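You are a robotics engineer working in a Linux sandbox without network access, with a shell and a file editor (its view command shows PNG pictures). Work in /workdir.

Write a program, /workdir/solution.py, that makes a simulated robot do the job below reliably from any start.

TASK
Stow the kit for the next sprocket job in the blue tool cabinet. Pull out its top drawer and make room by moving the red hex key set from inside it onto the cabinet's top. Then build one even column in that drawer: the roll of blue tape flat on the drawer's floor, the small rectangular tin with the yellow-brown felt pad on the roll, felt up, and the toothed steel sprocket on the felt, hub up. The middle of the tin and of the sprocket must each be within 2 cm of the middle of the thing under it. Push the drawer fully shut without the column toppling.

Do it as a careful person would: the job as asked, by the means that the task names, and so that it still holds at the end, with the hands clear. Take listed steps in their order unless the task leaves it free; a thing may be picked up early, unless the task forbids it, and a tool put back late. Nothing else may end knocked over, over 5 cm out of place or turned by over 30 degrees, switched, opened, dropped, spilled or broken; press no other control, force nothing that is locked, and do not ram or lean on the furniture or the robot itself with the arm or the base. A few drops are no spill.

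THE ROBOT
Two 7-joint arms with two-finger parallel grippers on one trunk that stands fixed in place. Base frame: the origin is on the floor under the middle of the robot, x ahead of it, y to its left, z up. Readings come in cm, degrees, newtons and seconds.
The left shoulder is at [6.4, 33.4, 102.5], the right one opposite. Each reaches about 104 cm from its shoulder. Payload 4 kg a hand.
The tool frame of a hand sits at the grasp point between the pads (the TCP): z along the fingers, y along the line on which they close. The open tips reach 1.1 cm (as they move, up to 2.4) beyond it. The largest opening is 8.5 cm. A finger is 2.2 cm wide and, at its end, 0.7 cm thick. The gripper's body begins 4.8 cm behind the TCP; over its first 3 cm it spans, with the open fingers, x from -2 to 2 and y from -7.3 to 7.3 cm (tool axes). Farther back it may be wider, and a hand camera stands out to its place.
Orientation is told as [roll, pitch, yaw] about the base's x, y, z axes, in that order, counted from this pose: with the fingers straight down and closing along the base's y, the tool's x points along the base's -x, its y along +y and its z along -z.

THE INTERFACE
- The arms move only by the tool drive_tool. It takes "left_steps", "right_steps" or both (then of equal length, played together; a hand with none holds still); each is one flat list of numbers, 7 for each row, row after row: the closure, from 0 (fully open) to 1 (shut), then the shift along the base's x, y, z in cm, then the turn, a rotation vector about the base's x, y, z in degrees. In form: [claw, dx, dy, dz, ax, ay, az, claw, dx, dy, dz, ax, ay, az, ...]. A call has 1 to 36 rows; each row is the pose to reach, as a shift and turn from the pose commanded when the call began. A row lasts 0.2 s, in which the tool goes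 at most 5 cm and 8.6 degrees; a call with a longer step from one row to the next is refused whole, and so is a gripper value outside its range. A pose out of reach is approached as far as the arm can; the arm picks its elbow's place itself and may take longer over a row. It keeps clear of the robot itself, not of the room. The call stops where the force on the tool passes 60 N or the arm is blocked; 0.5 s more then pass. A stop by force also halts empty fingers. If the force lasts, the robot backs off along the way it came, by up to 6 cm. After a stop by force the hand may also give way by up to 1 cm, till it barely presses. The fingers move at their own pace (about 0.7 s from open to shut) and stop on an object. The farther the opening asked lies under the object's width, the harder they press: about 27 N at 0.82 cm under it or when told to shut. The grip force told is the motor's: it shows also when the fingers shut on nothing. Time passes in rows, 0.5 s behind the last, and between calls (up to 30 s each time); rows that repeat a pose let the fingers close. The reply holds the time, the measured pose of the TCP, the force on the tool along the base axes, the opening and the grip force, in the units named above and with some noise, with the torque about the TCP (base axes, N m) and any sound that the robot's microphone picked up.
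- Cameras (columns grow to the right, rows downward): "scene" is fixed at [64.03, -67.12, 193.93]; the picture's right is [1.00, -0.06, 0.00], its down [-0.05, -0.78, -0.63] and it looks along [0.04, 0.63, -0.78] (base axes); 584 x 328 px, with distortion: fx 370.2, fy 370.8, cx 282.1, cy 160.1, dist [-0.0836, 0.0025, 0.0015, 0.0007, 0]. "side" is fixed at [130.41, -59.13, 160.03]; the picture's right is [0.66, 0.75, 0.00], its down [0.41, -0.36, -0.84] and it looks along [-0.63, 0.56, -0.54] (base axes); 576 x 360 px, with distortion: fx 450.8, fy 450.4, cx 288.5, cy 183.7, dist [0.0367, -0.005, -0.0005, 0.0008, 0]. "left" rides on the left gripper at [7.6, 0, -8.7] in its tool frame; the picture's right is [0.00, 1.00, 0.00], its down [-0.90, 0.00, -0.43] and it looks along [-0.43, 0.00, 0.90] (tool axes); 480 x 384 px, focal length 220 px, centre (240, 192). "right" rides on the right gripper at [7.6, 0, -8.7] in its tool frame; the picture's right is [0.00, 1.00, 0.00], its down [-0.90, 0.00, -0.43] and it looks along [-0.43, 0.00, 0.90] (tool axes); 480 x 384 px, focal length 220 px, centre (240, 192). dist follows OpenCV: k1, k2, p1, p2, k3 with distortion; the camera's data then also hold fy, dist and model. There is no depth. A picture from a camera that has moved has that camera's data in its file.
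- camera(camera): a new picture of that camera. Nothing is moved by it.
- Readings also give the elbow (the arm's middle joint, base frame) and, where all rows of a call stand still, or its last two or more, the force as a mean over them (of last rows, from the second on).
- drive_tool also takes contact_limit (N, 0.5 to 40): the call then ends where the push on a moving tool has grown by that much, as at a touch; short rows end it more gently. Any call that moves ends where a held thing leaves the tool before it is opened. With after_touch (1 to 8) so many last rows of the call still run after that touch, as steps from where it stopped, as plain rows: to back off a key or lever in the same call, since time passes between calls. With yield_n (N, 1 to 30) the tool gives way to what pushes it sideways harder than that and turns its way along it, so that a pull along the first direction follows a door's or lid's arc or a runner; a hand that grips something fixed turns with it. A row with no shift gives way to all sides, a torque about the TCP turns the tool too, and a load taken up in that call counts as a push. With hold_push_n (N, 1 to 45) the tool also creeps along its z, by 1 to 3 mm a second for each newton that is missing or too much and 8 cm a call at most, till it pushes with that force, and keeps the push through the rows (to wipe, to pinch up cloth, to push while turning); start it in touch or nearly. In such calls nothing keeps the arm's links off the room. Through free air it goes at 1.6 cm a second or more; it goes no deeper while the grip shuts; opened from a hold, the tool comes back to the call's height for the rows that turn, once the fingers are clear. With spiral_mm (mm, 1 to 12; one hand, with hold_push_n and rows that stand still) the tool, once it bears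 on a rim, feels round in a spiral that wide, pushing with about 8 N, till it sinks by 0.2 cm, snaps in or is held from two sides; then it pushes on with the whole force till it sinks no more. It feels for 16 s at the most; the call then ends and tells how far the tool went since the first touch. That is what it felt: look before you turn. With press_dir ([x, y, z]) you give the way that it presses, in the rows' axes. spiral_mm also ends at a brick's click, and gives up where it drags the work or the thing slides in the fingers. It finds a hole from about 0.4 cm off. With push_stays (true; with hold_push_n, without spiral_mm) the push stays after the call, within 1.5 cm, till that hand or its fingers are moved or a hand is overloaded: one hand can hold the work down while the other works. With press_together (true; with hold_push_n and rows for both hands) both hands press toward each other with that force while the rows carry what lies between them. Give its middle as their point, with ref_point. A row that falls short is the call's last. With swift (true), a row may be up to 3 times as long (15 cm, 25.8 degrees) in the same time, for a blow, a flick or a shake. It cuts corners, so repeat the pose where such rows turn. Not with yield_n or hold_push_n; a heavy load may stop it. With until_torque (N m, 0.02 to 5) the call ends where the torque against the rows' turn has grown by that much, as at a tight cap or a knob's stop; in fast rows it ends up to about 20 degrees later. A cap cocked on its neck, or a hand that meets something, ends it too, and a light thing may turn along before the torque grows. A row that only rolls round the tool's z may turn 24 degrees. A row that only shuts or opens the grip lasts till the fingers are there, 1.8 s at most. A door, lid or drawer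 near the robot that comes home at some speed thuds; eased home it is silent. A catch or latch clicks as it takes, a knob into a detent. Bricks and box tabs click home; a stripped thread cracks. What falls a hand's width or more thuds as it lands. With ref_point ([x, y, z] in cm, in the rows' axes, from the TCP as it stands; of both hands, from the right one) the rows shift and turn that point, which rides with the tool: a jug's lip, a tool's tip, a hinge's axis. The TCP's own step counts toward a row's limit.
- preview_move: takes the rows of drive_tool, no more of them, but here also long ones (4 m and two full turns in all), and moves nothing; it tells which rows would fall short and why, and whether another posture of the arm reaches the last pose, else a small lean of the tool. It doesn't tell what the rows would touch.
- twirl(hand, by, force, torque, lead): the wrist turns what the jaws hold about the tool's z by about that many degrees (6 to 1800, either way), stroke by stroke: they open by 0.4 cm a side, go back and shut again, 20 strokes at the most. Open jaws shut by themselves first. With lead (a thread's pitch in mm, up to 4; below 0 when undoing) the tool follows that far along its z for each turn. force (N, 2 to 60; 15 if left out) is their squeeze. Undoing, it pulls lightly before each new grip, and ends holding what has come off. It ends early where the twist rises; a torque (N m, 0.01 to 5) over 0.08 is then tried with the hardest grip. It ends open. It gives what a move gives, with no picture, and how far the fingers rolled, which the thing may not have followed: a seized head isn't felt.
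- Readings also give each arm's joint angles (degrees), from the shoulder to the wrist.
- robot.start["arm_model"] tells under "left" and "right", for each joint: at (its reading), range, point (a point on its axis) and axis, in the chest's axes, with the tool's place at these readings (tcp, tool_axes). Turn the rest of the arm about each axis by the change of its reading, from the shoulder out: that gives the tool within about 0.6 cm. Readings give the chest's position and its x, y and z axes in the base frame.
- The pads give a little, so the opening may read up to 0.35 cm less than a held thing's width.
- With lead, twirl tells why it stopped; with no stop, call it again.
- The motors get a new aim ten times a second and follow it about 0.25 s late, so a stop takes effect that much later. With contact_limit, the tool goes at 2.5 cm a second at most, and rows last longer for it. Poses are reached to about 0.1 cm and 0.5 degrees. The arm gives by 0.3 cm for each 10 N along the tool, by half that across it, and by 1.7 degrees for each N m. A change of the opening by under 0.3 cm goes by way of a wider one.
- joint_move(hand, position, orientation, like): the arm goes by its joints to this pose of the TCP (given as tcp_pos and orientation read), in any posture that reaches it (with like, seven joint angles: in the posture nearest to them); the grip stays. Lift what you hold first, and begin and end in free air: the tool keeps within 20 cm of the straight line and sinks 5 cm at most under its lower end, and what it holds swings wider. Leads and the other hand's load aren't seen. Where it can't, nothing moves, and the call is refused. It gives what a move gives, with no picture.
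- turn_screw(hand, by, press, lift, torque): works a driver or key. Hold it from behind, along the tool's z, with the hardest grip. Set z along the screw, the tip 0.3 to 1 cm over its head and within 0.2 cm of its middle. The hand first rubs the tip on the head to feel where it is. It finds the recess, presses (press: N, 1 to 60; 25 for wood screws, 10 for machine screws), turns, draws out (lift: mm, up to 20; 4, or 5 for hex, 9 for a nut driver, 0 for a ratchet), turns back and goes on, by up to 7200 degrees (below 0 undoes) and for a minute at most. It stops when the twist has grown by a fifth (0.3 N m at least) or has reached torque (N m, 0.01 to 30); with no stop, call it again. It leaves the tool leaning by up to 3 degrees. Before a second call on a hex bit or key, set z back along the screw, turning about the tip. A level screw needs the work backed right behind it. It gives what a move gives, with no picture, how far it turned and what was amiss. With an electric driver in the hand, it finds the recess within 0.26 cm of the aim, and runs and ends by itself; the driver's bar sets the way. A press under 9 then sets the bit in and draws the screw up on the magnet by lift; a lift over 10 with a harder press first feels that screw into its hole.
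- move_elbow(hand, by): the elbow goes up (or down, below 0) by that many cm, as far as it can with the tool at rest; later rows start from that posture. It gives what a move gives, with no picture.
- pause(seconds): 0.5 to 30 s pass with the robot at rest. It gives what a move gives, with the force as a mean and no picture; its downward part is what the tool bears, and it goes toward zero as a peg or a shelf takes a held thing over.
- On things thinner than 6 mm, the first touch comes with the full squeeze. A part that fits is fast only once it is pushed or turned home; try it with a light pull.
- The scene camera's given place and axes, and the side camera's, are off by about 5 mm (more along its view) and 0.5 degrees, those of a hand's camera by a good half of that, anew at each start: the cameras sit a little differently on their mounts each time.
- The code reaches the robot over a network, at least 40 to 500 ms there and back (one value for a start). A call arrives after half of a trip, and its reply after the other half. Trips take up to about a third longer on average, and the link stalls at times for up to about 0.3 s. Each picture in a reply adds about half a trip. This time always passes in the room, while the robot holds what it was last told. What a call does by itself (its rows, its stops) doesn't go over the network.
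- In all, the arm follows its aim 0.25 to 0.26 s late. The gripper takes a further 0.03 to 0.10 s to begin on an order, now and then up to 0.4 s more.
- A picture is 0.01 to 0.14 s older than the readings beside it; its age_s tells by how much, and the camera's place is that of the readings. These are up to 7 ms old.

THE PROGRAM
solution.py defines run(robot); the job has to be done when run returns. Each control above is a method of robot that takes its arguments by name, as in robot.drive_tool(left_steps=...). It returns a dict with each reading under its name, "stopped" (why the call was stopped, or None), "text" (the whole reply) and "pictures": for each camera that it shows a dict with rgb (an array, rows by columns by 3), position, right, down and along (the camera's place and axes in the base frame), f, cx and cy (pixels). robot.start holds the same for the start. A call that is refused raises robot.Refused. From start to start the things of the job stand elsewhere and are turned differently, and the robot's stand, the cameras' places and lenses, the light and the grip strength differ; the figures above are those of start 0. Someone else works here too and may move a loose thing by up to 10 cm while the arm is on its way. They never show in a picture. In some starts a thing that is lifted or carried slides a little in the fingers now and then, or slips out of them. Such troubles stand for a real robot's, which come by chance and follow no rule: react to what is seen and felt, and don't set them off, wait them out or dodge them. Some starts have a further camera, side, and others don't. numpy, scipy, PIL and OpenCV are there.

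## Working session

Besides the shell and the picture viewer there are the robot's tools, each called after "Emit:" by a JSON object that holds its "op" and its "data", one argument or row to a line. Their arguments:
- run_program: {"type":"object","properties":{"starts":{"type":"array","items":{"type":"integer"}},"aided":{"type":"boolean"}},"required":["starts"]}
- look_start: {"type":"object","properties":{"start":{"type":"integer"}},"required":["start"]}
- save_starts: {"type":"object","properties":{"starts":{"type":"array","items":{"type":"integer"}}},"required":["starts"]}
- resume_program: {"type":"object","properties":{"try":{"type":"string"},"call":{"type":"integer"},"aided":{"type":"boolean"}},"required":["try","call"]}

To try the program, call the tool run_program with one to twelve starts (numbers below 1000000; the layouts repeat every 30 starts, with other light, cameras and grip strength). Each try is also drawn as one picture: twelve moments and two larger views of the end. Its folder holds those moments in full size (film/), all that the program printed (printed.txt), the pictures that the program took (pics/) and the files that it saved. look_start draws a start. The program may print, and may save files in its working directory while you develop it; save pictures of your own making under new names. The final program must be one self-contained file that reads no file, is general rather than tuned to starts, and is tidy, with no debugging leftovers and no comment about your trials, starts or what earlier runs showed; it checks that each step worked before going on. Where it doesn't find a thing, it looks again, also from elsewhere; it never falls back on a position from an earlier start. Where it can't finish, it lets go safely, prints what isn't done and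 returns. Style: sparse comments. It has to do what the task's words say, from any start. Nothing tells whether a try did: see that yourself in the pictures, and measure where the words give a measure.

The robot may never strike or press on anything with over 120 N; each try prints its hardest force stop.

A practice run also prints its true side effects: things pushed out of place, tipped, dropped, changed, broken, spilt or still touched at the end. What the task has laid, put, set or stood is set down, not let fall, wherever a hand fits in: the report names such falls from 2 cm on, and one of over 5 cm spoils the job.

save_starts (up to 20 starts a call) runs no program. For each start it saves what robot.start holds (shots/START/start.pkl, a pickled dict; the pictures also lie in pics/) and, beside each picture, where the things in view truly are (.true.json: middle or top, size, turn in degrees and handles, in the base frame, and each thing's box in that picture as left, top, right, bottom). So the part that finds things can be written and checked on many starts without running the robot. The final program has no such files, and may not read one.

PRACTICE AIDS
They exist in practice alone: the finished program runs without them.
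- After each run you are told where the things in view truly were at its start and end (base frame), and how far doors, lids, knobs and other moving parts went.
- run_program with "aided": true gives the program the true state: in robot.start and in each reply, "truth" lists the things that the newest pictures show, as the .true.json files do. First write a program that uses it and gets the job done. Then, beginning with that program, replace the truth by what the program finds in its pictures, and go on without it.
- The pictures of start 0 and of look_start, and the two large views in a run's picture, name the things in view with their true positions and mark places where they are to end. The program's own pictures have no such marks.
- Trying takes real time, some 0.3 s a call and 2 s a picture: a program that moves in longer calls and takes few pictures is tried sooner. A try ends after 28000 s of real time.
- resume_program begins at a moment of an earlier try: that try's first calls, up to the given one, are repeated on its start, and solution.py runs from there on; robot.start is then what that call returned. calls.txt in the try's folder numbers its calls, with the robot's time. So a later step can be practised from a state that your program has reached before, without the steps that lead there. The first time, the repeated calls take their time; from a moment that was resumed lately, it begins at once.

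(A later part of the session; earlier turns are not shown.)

```bash
cd /workdir/dev && wc -l p*.py && cat p0_head.py p1_arm.py
```

```text
  174 p0_head.py
  162 p1_arm.py
  162 p2_see.py
  122 p2b_find.py
   90 p3_body.py
  262 p4_plan.py
   62 p5_scene.py
  416 p6_job.py
 1450 total
"""Stow the sprocket kit in the top drawer of the blue tool cabinet. Units: cm, degrees, newtons."""
from dataclasses import dataclass, replace

import cv2
import numpy as np
from scipy import ndimage, optimize
from scipy.spatial.transform import Rotation

HANDS = ('left', 'right')
UP = np.array([0., 0., 1.])
FINGERS_DOWN = np.diag([-1., 1., -1.])
MAX_GAP = 8.5

# The cabinet, in its own frame: u out of its front, v along the front, z up.
TOP_Z, RIM_Z, FLOOR_Z, FRONT_TOP = 96.0, 96.7, 85.2, 93.3
HALF_U, HALF_V, MAT_U, MAT_V = 22.8, 33.8, 22.1, 33.1
LIP_U, LIP_Z, LIP_HEIGHT, HANDLE_HALF = 26.35, 91.75, 2.4, 29.2
INNER_FRONT, INNER_HALF = 21.0, 30.0
FULL_PULL = 36.

# Uprights of the robot's stand: x, y, radius, top.
UPRIGHTS = ((-5., 0., 2.7, 190.), (6., 33., 4.8, 100.), (6., -33., 4.8, 100.))


class Trouble(Exception):
    """A step could not be done."""


def unit(v):
    return np.asarray(v, float) / np.linalg.norm(v, axis=-1, keepdims=True)


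def heading(deg):
    a = np.radians(deg)
    return np.stack([np.cos(a), np.sin(a), np.zeros_like(a)], -1)


def azimuth(v):
    return np.degrees(np.arctan2(v[..., 1], v[..., 0]))


def wrap(deg, period=360.):
    return (deg + period / 2) % period - period / 2


def turn(vector):
    return Rotation.from_rotvec(vector, degrees=True).as_matrix()


def turn_between(Ra, Rb):
    return Rotation.from_matrix(Rb @ np.swapaxes(Ra, -1, -2)).as_rotvec(degrees=True)


def tool_frame(z, y):
    return np.stack([np.cross(y, z), y, z], -1)


def top_down(yaw, tilt):
    """Tool frames with the hand camera toward `yaw` and the fingertips swung that way by `tilt`."""
    t = np.radians(tilt)[..., None]
    return tool_frame(heading(yaw) * np.sin(t) - UP * np.cos(t), heading(yaw - 90.))


def choices(*ranges):
    return [g.ravel() for g in np.meshgrid(*[np.asarray(r, float) for r in ranges], indexing='ij')]


def tip_reach(gap):
    """How far the fingertips stand beyond the TCP at this opening."""
    return np.sqrt(5.7 ** 2 - (gap / 2 - .5) ** 2) - 3.3


def flat_distance(a, b):
    return np.linalg.norm((np.asarray(a) - np.asarray(b))[..., :2], axis=-1)


@dataclass
class Cabinet:
    centre: np.ndarray
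    facing: float
    pulled: float = 0.

    @property
    def out(self):
        return heading(self.facing)

    @property
    def side(self):
        return heading(self.facing + 90.)

    def at(self, u, v, z):
        u, v, z = (np.asarray(a, float)[..., None] for a in (u, v, z))
        return self.centre + u * self.out + v * self.side + z * UP

    def local(self, points):
        return (points - self.centre) @ np.stack([self.out, self.side, UP], -1)

    def free_pull(self):
        """How far the drawer can come out and stay clear of the robot's stand."""
        pull = FULL_PULL
        for x, y, radius, _ in UPRIGHTS:
            u, v, _ = self.local(np.array([x, y, 0.]))
            if abs(v) < HALF_V + radius and u > HALF_U:
                pull = min(pull, u - radius - LIP_U - 1.5)
        return pull

    def shows(self, points, eye):
        """Whether the points can be seen from `eye`, past the top and the walls of the drawer."""
        points, eye = self.local(points), self.local(eye)

        def crossing(z):
            share = (z - points[..., 2:]) / np.maximum(eye[..., 2:] - points[..., 2:], 1e-3)
            return np.moveaxis(points + share * (eye - points), -1, 0)[:2]

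        (u, v), (u_rim, _) = crossing(FRONT_TOP), crossing(RIM_Z)
        through = (np.minimum(u, u_rim) > HALF_U + .3) & (u < self.pulled + INNER_FRONT - .3) & (abs(v) < INNER_HALF)
        return (points[..., 2] > FRONT_TOP) | through

    def surfaces(self):
        """Boxes that only the fingers may come close to."""
        d = self.pulled
        return np.array([(-HALF_U, HALF_U, -HALF_V, HALF_V, 0, TOP_Z),
                         (0, d + INNER_FRONT, -INNER_HALF, INNER_HALF, 83.5, FLOOR_Z),
                         (d + HALF_U, d + LIP_U, -HANDLE_HALF, HANDLE_HALF, LIP_Z - LIP_HEIGHT / 2, FRONT_TOP - .3)])

    def walls(self):
        """Rim, drawer walls, lower handles and side bar, then the space beside and behind the cabinet."""
        d, u, v = self.pulled, MAT_U, MAT_V
        return np.array([(u, HALF_U, -HALF_V, HALF_V, 0, RIM_Z), (-HALF_U, -u, -HALF_V, HALF_V, 0, RIM_Z),
                         (-HALF_U, HALF_U, v, HALF_V, 0, RIM_Z), (-HALF_U, HALF_U, -HALF_V, -v, 0, RIM_Z),
                         (d + INNER_FRONT, d + HALF_U, -31.5, 31.5, 83.5, FRONT_TOP),
                         (0, d + HALF_U, INNER_HALF, 31.5, 83.5, 92.5),
                         (0, d + HALF_U, -31.5, -INNER_HALF, 83.5, 92.5),
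                         (0, LIP_U, -HANDLE_HALF, HANDLE_HALF, 0, 83.8), (-20, 20, 0, 42, 0, 92),
                         (-200, 20, 60, 200, 0, 92), (-200, -12, 62, 200, 0, 135), (-200, -36, -200, 200, 0, 250)])


@dataclass
class Thing:
    name: str
    pos: np.ndarray    # middle of its underside
    yaw: float = 0.
    match: float = 0.  # how well it fitted the picture
    seen: float = 0.   # the share of it that was in sight

    @property
    def top(self):
        return self.pos + KINDS[self.name].height * UP

    @property
    def in_drawer(self):
        return self.pos[2] < FRONT_TOP


@dataclass(frozen=True)
class Kind:
    radius: float
    height: float
    half: tuple = None  # half length and width, unless it is round
    colour: str = None  # what it is told by in a view
    face: float = 0.    # height of that over its underside
    grip: float = 0.    # width between the pads when held
    gap: float = 0.     # opening for taking and letting go
    tips: float = 0.    # height of the fingertips over its underside


TAPE, TIN, SPROCKET, KEYS, OTHER = 'tape roll', 'felt tin', 'sprocket', 'hex key set', 'other'
KINDS = {TAPE: Kind(5.6, 2.5, None, 'blue', 2.4, 1.8, 4.8, .5),
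         TIN: Kind(5.7, 1.9, (4.5, 3.5), 'yellow', 1.6, 7., MAX_GAP, .35),
         SPROCKET: Kind(4.2, 2.4, None, 'light', 1., 4.7, 7.4, 1.2),
         KEYS: Kind(5.5, 2.8, (5.25, 1.8), 'red', 2.6, 3.6, 6.4, .45),
         OTHER: Kind(1.8, 3.)}
COLUMN = (TAPE, TIN, SPROCKET)
TAPE_WALL_MIDDLE, TEETH = 4.7, 21

class Arm:
    """Kinematics of one arm, for many postures at once."""

    def __init__(self, start, hand):
        model = start['arm_model'][hand]
        axes, origin = np.array(start['chest axes']), np.array(start['chest position'])
        self.at = np.array(model['at'])
        self.low, self.high = np.array(model['range']).T
        self.points = np.array(model['point']) @ axes + origin
        self.axes = unit(np.array(model['axis']) @ axes)
        self.tcp = np.array(model['tcp']) @ axes + origin
        self.R = Rotation.from_matrix((np.array(model['tool_axes']) @ axes).T).as_matrix()
        self.cross = np.array([np.cross(np.eye(3), a) for a in self.axes])
        self.shoulder = np.array([*self.points[0, :2], self.points[1, 2]])
        self.upper = np.linalg.norm(self.points[3] - self.points[1])
        self.fore = np.linalg.norm(self.points[5] - self.points[3])
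        self.hand = np.linalg.norm(self.tcp - self.points[5])

    def forward(self, q):
        angle = np.radians(np.atleast_2d(q) - self.at)[..., None, None]
        turns = np.eye(3) + np.sin(angle) * self.cross + (1 - np.cos(angle)) * (self.cross @ self.cross)
        R, shift = np.eye(3), np.zeros((len(angle), 3))
        points, axes = np.empty((2, len(angle), 7, 3))
        for i in range(7):
            points[:, i], axes[:, i] = R @ self.points[i] + shift, R @ self.axes[i]
            R = R @ turns[:, i]
            shift = points[:, i] - R @ self.points[i]
        return R @ self.tcp + shift, R @ self.R, points, axes

    def follow(self, q, p, R):
        """Least joint motion from q to the poses, and whether they were reached."""
        q = np.array(q, float)
        busy = np.arange(len(q))
        for _ in range(14):
            at, frame, points, axes = self.forward(q[busy])
            error = np.hstack([p[busy] - at, 30 * np.radians(turn_between(frame, R[busy]))])
            far = np.linalg.norm(error, axis=1) > .1
            busy = busy[far]
            if not len(busy):
                break
            Jt = np.concatenate([np.cross(axes, at[:, None] - points), 30 * axes], -1)[far]
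            pull = np.linalg.solve(Jt.transpose(0, 2, 1) @ Jt + 2 * np.eye(6), error[far, :, None])
            step = np.degrees(Jt @ pull)[..., 0]
            q[busy] += step * np.minimum(1, 25 / np.abs(step).max(1, keepdims=True))
        return q, ~np.isin(np.arange(len(q)), busy)

    def posture(self, p, R, flip=0):
        """Elbow-up postures for the poses; `flip` takes the wrist's other way of bending."""
        wrist = p - self.hand * R[..., 2] - self.shoulder
        span = np.clip(np.linalg.norm(wrist, axis=1), 15, self.upper + self.fore - .1)
        bend = np.arccos((span ** 2 - self.upper ** 2 - self.fore ** 2) / (2 * self.upper * self.fore))
        lean = np.arctan2(np.hypot(wrist[:, 0], wrist[:, 1]), wrist[:, 2])
        q = np.zeros((len(p), 7))
        q[:, 0] = azimuth(wrist) * np.sign(self.axes[0, 2])
        q[:, 1] = np.degrees(lean - np.arcsin(self.fore * np.sin(bend) / span))
        q[:, 3] = np.degrees(bend)
        _, straight, _, axes = self.forward(q)
        basis = tool_frame(axes[:, 4], axes[:, 5])
        M = basis.transpose(0, 2, 1) @ R @ straight.transpose(0, 2, 1) @ basis
        sign = 1 - 2 * np.asarray(flip)
        q[:, 4] = np.degrees(np.arctan2(sign * M[:, 1, 2], sign * M[:, 0, 2]))
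        q[:, 5] = sign * np.degrees(np.arccos(np.clip(M[:, 2, 2], -1, 1)))
        q[:, 6] = np.degrees(np.arctan2(sign * M[:, 2, 1], -sign * M[:, 2, 0]))
        q[:, 6] *= np.sign(np.sum(axes[:, 4] * axes[:, 6], 1))
        return q

    def slack(self, q):
        """Degrees left to the nearest joint limit or stretched-out posture."""
        limits = np.minimum(q - self.low, self.high - q).min(-1)
        return np.minimum.reduce([limits, (q[..., 3] - 8) / 2, np.abs(q[..., 5]) - 8])

    def links(self, points):
        shares = np.linspace(0, 1, 5)[1:, None]
        return np.concatenate([points[:, None, a] + shares * (points[:, None, b] - points[:, None, a])
                               for a, b in ((1, 3), (3, 5))], 1)


def hand_spheres(gap):
    """Spheres (x, y, z, radius) that fill the hand in its tool frame; the first eight are the fingers."""
    half, tip = gap / 2, tip_reach(gap)
    spheres = [(x, s * (half + .3), tip - .5, .5) for s in (-1, 1) for x in (-.6, .6)]
    spheres += [(0, s * (half + y), tip - z, r) for s in (-1, 1) for y, z, r in ((.4, 2., 1.1), (.9, 4., 1.4))]
    knuckle = np.array([half + 2.5, tip - 5.1])
    crank = np.array([min(5.5 + gap / 8, 6.2), -6.35 - .27 * gap])
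    spheres += [(x, s * y, z, .8) for s in (-1, 1) for x in (-1., 1.) for y, z in np.linspace(knuckle, crank, 3)]
    spheres += [(0, s * (1. + .3 * gap), -6.3, 2.) for s in (-1, 1)]
    spheres += [(0, s * 3., -9.5, 3.) for s in (-1, 1)]
    spheres += [(0, 0, -6.8, 2.), (8.2, 0, -10., 3.), (5., 0, -12.5, 2.5), (6., 2., -20., 2.8), (6., -2., -20., 2.8)]
    spheres += [(0, 0, z, 4.4) for z in (-13., -19., -25.)]
    return np.array(spheres)


def box_distance(points, boxes):
    beyond = np.maximum(boxes[:, 0::2] - points[..., None, :], points[..., None, :] - boxes[:, 1::2])
    return (np.linalg.norm(np.maximum(beyond, 0), axis=-1) + np.minimum(beyond.max(-1), 0)).min(-1)


def post_distance(points, x, y, radius, top):
    aside, above = np.hypot(points[..., 0] - x, points[..., 1] - y) - radius, points[..., 2] - top
    return np.hypot(np.maximum(aside, 0), np.maximum(above, 0)) + np.minimum(np.maximum(aside, above), 0)


def clearance(arm, q, gap, cabinet, things):
    """Least distance from the arm to the furniture, the stand and the given things."""
    p, R, points, _ = arm.forward(q)
    hand = hand_spheres(gap)
    centres = np.concatenate([p[:, None] + hand[:, :3] @ R.transpose(0, 2, 1), arm.links(points)], 1)
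    radii = np.r_[hand[:, 3], np.full(8, 6.5)]
    local = cabinet.local(centres)
    room = box_distance(local, cabinet.walls())
    room[:, 8:] = np.minimum(room[:, 8:], box_distance(local[:, 8:], cabinet.surfaces()))
    for thing in things:
        kind = KINDS[thing.name]
        room = np.minimum(room, post_distance(centres, *thing.pos[:2], kind.radius, thing.pos[2] + kind.height))
    for x, y, radius, top in UPRIGHTS:
        stand = post_distance(centres, x, y, radius + 1, top)
        if flat_distance([x, y], arm.shoulder[:2]) < 5:
            stand[:, -8:-4] = np.inf
        room = np.minimum(room, stand)
    room = np.minimum(room, post_distance(centres, arm.shoulder[0], -arm.shoulder[1], 10., 152.))
    room = np.minimum(room, np.maximum(centres[..., 2] - 75., centres[..., 0] - 17.))
    return (room - radii).min(1)


class Trial:
    """Many candidate paths of one arm, followed side by side while their worst margins are kept."""

    def __init__(self, arm, q, cabinet, things=()):
        self.arm, self.cabinet, self.things = arm, cabinet, things
        self.q = np.array(q, float)
        self.first, self.started = self.q.copy(), False
        self.slack, self.room = np.full((2, len(q)), np.inf)

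    def go(self, p, R, gap, steps=1, cabinet=None):
        live = np.flatnonzero(self.feasible())
        if len(live):
            p, R = np.broadcast_to(p, (len(self.q), 3))[live], np.broadcast_to(R, (len(self.q), 3, 3))[live]
            p0, R0, _, _ = self.arm.forward(self.q[live])
            spin = turn_between(R0, R)
            for share in np.arange(1, steps + 1) / steps:
                q, reached = self.arm.follow(self.q[live], p0 + share * (p - p0), turn(share * spin) @ R0)
                room = clearance(self.arm, q, gap, cabinet or self.cabinet, self.things)
                self.q[live] = q
                self.slack[live] = np.minimum(self.slack[live], np.where(reached, self.arm.slack(q), -1))
                self.room[live] = np.minimum(self.room[live], room)
        if not self.started:
            self.first, self.started = self.q.copy(), True
        return self

    def feasible(self):
        return (self.slack > 3) & (self.room > .3)

    def merit(self):
        margins = np.sqrt(np.clip(self.slack / 20, 0, 1)) + np.sqrt(np.clip(self.room / 3, 0, 1))
        return np.where(self.feasible(), margins, -np.inf)

    def subset(self, index):
        part = Trial(self.arm, self.q[index], self.cabinet, self.things)
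        part.slack, part.room = self.slack[index], self.room[index]
        return part
```

```bash
cd /workdir/dev && cat p2_see.py p2b_find.py
```

```text
@dataclass
class Camera:
    position: np.ndarray
    axes: np.ndarray   # columns: right, down, along
    focal: np.ndarray
    centre: np.ndarray
    dist: np.ndarray
    shape: tuple

    @classmethod
    def of(cls, picture):
        return cls(np.array(picture['position']), np.stack([picture[k] for k in ('right', 'down', 'along')], -1),
                   np.array([picture['f'], picture.get('fy', picture['f'])]), np.array([picture['cx'], picture['cy']]),
                   np.array(picture.get('dist', np.zeros(5))), picture['rgb'].shape[:2])

    def shifted(self, mount):
        """The camera as it really sits: `mount` is a shift and a turn in its own axes."""
        return replace(self, position=self.position + self.axes @ mount[:3], axes=self.axes @ turn(mount[3:]))

    def seen_from(self, p, R):
        return replace(self, position=(self.position - p) @ R, axes=R.T @ self.axes)

    def pixels(self, points):
        ray = (points - self.position) @ self.axes
        x, y = np.moveaxis(np.clip(ray[..., :2] / np.maximum(ray[..., 2:], .1), -9, 9), -1, 0)
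        k1, k2, p1, p2, k3 = self.dist
        r = np.minimum(x * x + y * y, 1.5)
        radial = 1 + r * (k1 + r * (k2 + r * k3))
        bent = x * radial + 2 * p1 * x * y + p2 * (r + 2 * x * x), y * radial + p1 * (r + 2 * y * y) + 2 * p2 * x * y
        return np.stack(bent, -1) * self.focal + self.centre - .5

    def look_up(self, image, points):
        pixels = self.pixels(points).astype(np.float32)
        return cv2.remap(image, pixels[..., 0], pixels[..., 1], cv2.INTER_LINEAR)

    def unhidden(self, solids):
        """A picture that is 1 wherever none of these convex solids is in the way."""
        image = np.ones(self.shape, np.float32)
        for corners in solids:
            cv2.fillConvexPoly(image, cv2.convexHull(self.pixels(corners).round().astype(np.int32)), 0)
        return image


def hand_solids(gap):
    """Pads, links and palm of a gripper in its tool frame."""
    half, tip = gap / 2, tip_reach(gap)
    outlines = ((1.3, ((half - .3, tip + .3), (half + 1., tip + .3), (half + 1.6, tip - 4.), (half - .3, tip - 4.))),
                (2.1, ((half - .3, tip - 3.9), (half + 3.3, tip - 4.4), (7.6, -8.), (7.6, -9.5), (.3, -9.5))),
                (2.2, ((0, -5.), (3., -5.), (4., -9.5), (0, -9.5))))
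    return [np.array([(x, side * y, z) for x in (-depth, depth) for y, z in outline])
            for depth, outline in outlines for side in (-1, 1)]


def ramp(x, low, high):
    return np.clip((x - low) / (high - low), 0, 1)


class View:
    """A picture, split into the colours that tell the things apart."""

    def __init__(self, name, picture, clear=None):
        self.name, self.given = name, Camera.of(picture)
        self.camera = self.given
        self.clear = np.ones(self.given.shape, np.float32) if clear is None else clear
        r, g, b = cv2.split(cv2.GaussianBlur(picture['rgb'].astype(np.float32), (0, 0), .6))
        self.blueness = (b - r) / (b + r + 20)
        self.blue = ramp(self.blueness, .09, .2)
        self.yellow = ramp((g - b) / (g + b + 20), .12, .22) * ramp((r - b) / (r + b + 20), .15, .25)
        self.red = ramp((r - g) / (r + g + 20), .15, .28) * ramp((g - b) / (g + b + 20), .25, .15)
        self.light = np.log((r + g + b) / 3 + 15)


def correlate(image, kernel):
    return cv2.filter2D(image, -1, kernel.astype(np.float32), borderType=cv2.BORDER_CONSTANT)


def plane_grid(half_a, half_b, cell):
    return np.meshgrid(*(cell * np.arange(-round(h / cell), round(h / cell) + 1) for h in (half_a, half_b)),
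                       indexing='ij')


def turned(a, b, deg):
    c, s = heading(deg)[:2]
    return c * a + s * b, c * b - s * a


def rough_cabinet(views):
    """The cabinet, from the blue rim round its grey top; its front is the long side toward the robot."""
    x, y = plane_grid(90, 110, .5)
    points = np.stack([x + 50, y, np.full_like(x, RIM_Z - .3)], -1)
    maps = [[view.camera.look_up(image * view.clear, points) for image in (view.blue, 1)] for view in views]
    blue, clear = np.sum(maps, 0)
    blue = cv2.GaussianBlur(blue / np.maximum(clear, 1), (0, 0), 1.2)[::2, ::2]
    a, b = plane_grid(44, 44, 1.)
    best = -np.inf, None
    for facing in np.arange(0, 180, 2.):
        u, v = turned(a, b, facing)
        beyond = np.maximum(np.abs(u) - HALF_U, np.abs(v) - HALF_V)
        rim, band, mat = np.abs(beyond + .5) < 1, np.abs(beyond + 3) < 1, beyond < -4
        score = correlate(blue, rim / rim.sum() - band / band.sum() - mat / mat.sum())
        i = np.unravel_index(np.argmax(score), score.shape)
        if score[i] > best[0]:
            centre = points[::2, ::2][i] * [1, 1, 0]
            best = score[i], Cabinet(centre, facing + 180 * (heading(facing) @ centre > 0))
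    return best[1]


def rim_edges(view, cabinet, window):
    """Where the mat meets the rim in this view: rays, the edge's height, and its side of the cabinet."""
    camera, found = view.camera, []
    eye = cabinet.local(camera.position)
    across = np.linspace(-window, window, 41)
    for side, (half, length) in enumerate(((MAT_U, MAT_V), (MAT_V, MAT_U)) * 2):
        z = (TOP_Z if eye @ heading(90. * side) < half else RIM_Z) - .2
        normal, along = heading(cabinet.facing + 90. * side), heading(cabinet.facing + 90. * side + 90.)
        line = cabinet.centre + half * normal + z * UP + np.arange(2 - length, length - 2, 1.5)[:, None] * along
        points = line[:, None] + across[:, None] * normal
        blueness = ndimage.gaussian_filter1d(camera.look_up(view.blueness, points), 1.2)
        mat = np.median(blueness[:, :6], 1, keepdims=True)
        over = blueness - (mat + np.minimum(blueness.max(1, keepdims=True), mat + .4)) / 2
        rows, first = np.arange(len(line)), np.argmax(over > 0, 1)
        at = across[first] - (across[1] - across[0]) * over[rows, first] / np.maximum(
            over[rows, first] - over[rows, first - 1], 1e-3)
        good = (camera.look_up(view.clear, points).min(1) > .99) & (np.abs(mat[:, 0]) < .12) & (first > 3)
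        for i in np.flatnonzero(good & (blueness.max(1) - mat[:, 0] > .15)):
            found.append([*(line[i] + at[i] * normal - camera.position) @ camera.axes, z, side])
    return np.reshape(found, (-1, 5))


def fit_cabinet(views, cabinet):
    """Cabinet and camera mounts that fit the rim in all the views, and how many edge points agree."""
    names = sorted({view.name for view in views})
    spread = np.array([np.array([.3, .3, .6, .3, .3, .3]) * (1 if name in HANDS else 2) for name in names])

    def unpack(x):
        return Cabinet(np.r_[x[:2], 0], x[2]), dict(zip(names, x[3:].reshape(-1, 6) * spread))

    def misses(x):
        cabinet, mounts = unpack(x)
        result = []
        for view, edge in zip(views, edges):
            camera = view.given.shifted(mounts[view.name])
            rays, side = edge[:, :3] @ camera.axes.T, edge[:, 4]
            points = camera.position + rays * ((edge[:, 3] - camera.position[2]) / rays[:, 2])[:, None]
            out = np.sum((points - cabinet.centre) * heading(cabinet.facing + 90 * side), 1)
            result.append((out - np.where(side % 2, MAT_V, MAT_U)) * camera.focal[0] / np.linalg.norm(rays, axis=1) + .3)
        return np.concatenate(result)

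    def cost(x):
        miss = misses(x)
        return np.r_[miss / np.sqrt(1 + np.abs(miss)) / 2, x[3:]]

    x = np.r_[cabinet.centre[:2], cabinet.facing, np.zeros(6 * len(names))]
    for window in (3.5, 2., 1.5):
        edges = [rim_edges(view, cabinet, window) for view in views]
        x = optimize.least_squares(cost, x, max_nfev=15).x
        cabinet, mounts = unpack(x)
        for view in views:
            view.camera = view.given.shifted(mounts[view.name])
    return cabinet, mounts, np.sum(np.abs(misses(x)) < 1.5)


PLAIN_MATCH = .42


def solid(thing, margin=0.):
    """Corners of a convex solid round the thing."""
    kind = KINDS[thing.name]
    if kind.half:
        a, b = choices(*[(-h - margin, h + margin) for h in kind.half])
        outline = a[:, None] * heading(thing.yaw) + b[:, None] * heading(thing.yaw + 90)
    else:
        outline = (kind.radius + margin) * heading(np.arange(0, 360, 20.))
    return np.concatenate([thing.pos + outline + z * UP for z in (0, kind.height)])


def pattern(name, a, b):
    """Where the thing's colour must show and where it must not; a, b follow each ray from its face to its foot."""
    if name == TAPE:
        r = np.hypot(a, b)
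        outside = r.min(0) - KINDS[TAPE].radius
        return (outside < 0) & (r[0] > 4.1), (outside > 0) & (outside < 1) | (r[0] > 2.5) & (r[0] < 4.1)
    a, b = np.abs(a), np.abs(b)
    if name == TIN:
        outside = np.maximum(a[0] - 3.8, b[0] - 2.8)
        return outside < 0, (outside > 0) & (outside < 1.2)
    outside = np.maximum(a - 5.1, b - 1.8).min(0)
    plates = (a < np.linspace(5.1, 4.5, len(a))[:, None, None]) & (np.abs(b - 1.5) < .3)
    between = (b[0] < 1.2) & (a[0] < 5.1)
    return plates.any(0) & ~between, (outside > .1) & (outside < 1.1) | (b[0] < .7) & (a[0] < 2.5)


def tooth_match(light, seen, cell):
    """How plainly a ring of teeth shows round each cell, and how much of that ring is in sight."""
    a, b = plane_grid(4.6, 4.6, cell)
    ring = np.exp(-((np.hypot(a, b) - 3.87) / .27) ** 2)
    wave = TEETH * np.arctan2(b, a)
    smooth = [cv2.GaussianBlur(image, (0, 0), .5 / cell) for image in (light * seen, seen)]
    detail = (light - smooth[0] / np.maximum(smooth[1], .01)) * seen
    strength = np.hypot(correlate(detail, ring * np.cos(wave)), correlate(detail, ring * np.sin(wave))) / ring.sum()
    return strength, correlate(seen, ring) / ring.sum()


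class Patch:
    """A level patch of the room as one view shows it, in cells along the cabinet's axes."""

    def __init__(self, view, cabinet, middle, half, cell, covers=(), margin=.2):
        self.view, self.cabinet, self.cell = view, cabinet, cell
        a, b = plane_grid(half[0] + 9, half[1] + 9, cell)
        self.points = middle + a[..., None] * cabinet.out + b[..., None] * cabinet.side
        self.inside = (np.abs(a) <= half[0]) & (np.abs(b) <= half[1])
        clear = view.clear * view.camera.unhidden([solid(thing, margin) for thing in covers])
        self.seen = view.camera.look_up(clear, self.points) * cabinet.shows(self.points, view.camera.position)
        self.eye = cabinet.local(view.camera.position) - cabinet.local(middle)

    def slant(self):
        return np.hypot(*self.eye[:2]) / max(self.eye[2], .1)

    def peak(self, fit):
        return np.unravel_index(np.argmax(np.where(self.inside, fit, -np.inf)), fit.shape)

    def best(self, name, yaws, strict):
        """The place and turn at which the thing fits best; if strict, missing colour counts against it."""
        kind = KINDS[name]
        image = self.view.camera.look_up(getattr(self.view, kind.colour), self.points)
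        if name == SPROCKET:
            strength, share = tooth_match(image, self.seen, self.cell)
            i = self.peak(strength)
            return Thing(name, self.points[i] - kind.face * UP, 0., 6 * strength[i] / max(share[i], .3), share[i])
        depth = np.linspace(0, kind.face, 7)[:, None, None] / self.eye[2]
        a, b = (x + (x - eye) * depth for x, eye in zip(plane_grid(8.5, 8.5, self.cell), self.eye))
        shown, found = image * self.seen, []
        for yaw in yaws:
            colour, border = pattern(name, *turned(a, b, yaw - self.cabinet.facing))
            fit = correlate(shown, 2. * colour - .5 * border)
            fit = cv2.GaussianBlur(fit - correlate(self.seen, .9 * colour) if strict else fit, (0, 0), 1.2)
            i = self.peak(fit)
            found.append((fit[i], i, yaw, colour, border))
        _, i, yaw, colour, border = max(found, key=lambda entry: entry[0])
        window = tuple(slice(j - n // 2, j + n // 2 + 1) for j, n in zip(i, colour.shape))
        within, round_it = (shown[window][mask].sum() / max(self.seen[window][mask].sum(), 1) for mask in (colour, border))
        return Thing(name, self.points[i] - kind.face * UP, yaw, within - round_it, self.seen[window][colour].mean())


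def follow(view, cabinet, thing, covers):
    """The best match for the thing close to where it is believed to be."""
    kind = KINDS[thing.name]
    for reach, cell, steps in ((2.5, .2, np.arange(-12, 13, 3)), (.5, .1, np.arange(-2, 3))):
        patch = Patch(view, cabinet, thing.pos + kind.face * UP, (reach, reach), cell, covers)
        thing = patch.best(thing.name, thing.yaw + steps if kind.half else (0.,), True)
    return thing


def detect(view, cabinet, name, middle, half, covers):
    """The best match for the thing with its underside level with `middle`, within `half` of that."""
    kind = KINDS[name]
    patch = Patch(view, cabinet, middle + kind.face * UP, half, .2 if name == SPROCKET else .3, covers)
    return follow(view, cabinet, patch.best(name, np.arange(0, 180, 10.) if kind.half else (0.,), False), covers)


def strangers(view, cabinet, known, earlier):
    """Whatever else stands on the cabinet's top: what this view shows, and the earlier finds out of its sight."""
    patch = Patch(view, cabinet, cabinet.at(0, 0, TOP_Z + 2.4), (MAT_U, MAT_V), .25, known, margin=.9)
    eye = view.camera.position
    for z in (TOP_Z, RIM_Z):
        u, v, _ = cabinet.local(eye + (patch.points - eye) * (eye[2] - z) / patch.eye[2]).transpose(2, 0, 1)
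        patch.seen *= (np.abs(u) < MAT_U - .6) & (np.abs(v) < MAT_V - .6)
    steep = flat_distance(patch.points, eye) < 1.4 * patch.eye[2]
    seen = cv2.erode((steep & (patch.seen > .99)).astype(np.float32), np.ones((3, 3)))
    light = view.camera.look_up(view.light, patch.points)
    mat = cv2.GaussianBlur(light * seen, (0, 0), 4) / np.maximum(cv2.GaussianBlur(seen, (0, 0), 4), .01)
    odd = cv2.GaussianBlur(np.abs(light - mat) * seen, (0, 0), 3)
    found = [thing for thing in earlier if seen[flat_distance(patch.points, thing.pos) < 2].min(initial=1) == 0]
    while odd.max() > .13:
        spot = patch.points[patch.peak(odd)]
        around = flat_distance(patch.points, spot) < 3.5
        if odd[around].max() < odd.max():
            break
        found = [thing for thing in found if flat_distance(thing.pos, spot) > 3]
        found.append(Thing(OTHER, np.r_[spot[:2], TOP_Z], match=odd.max()))
        odd[around] = 0
    return found
```

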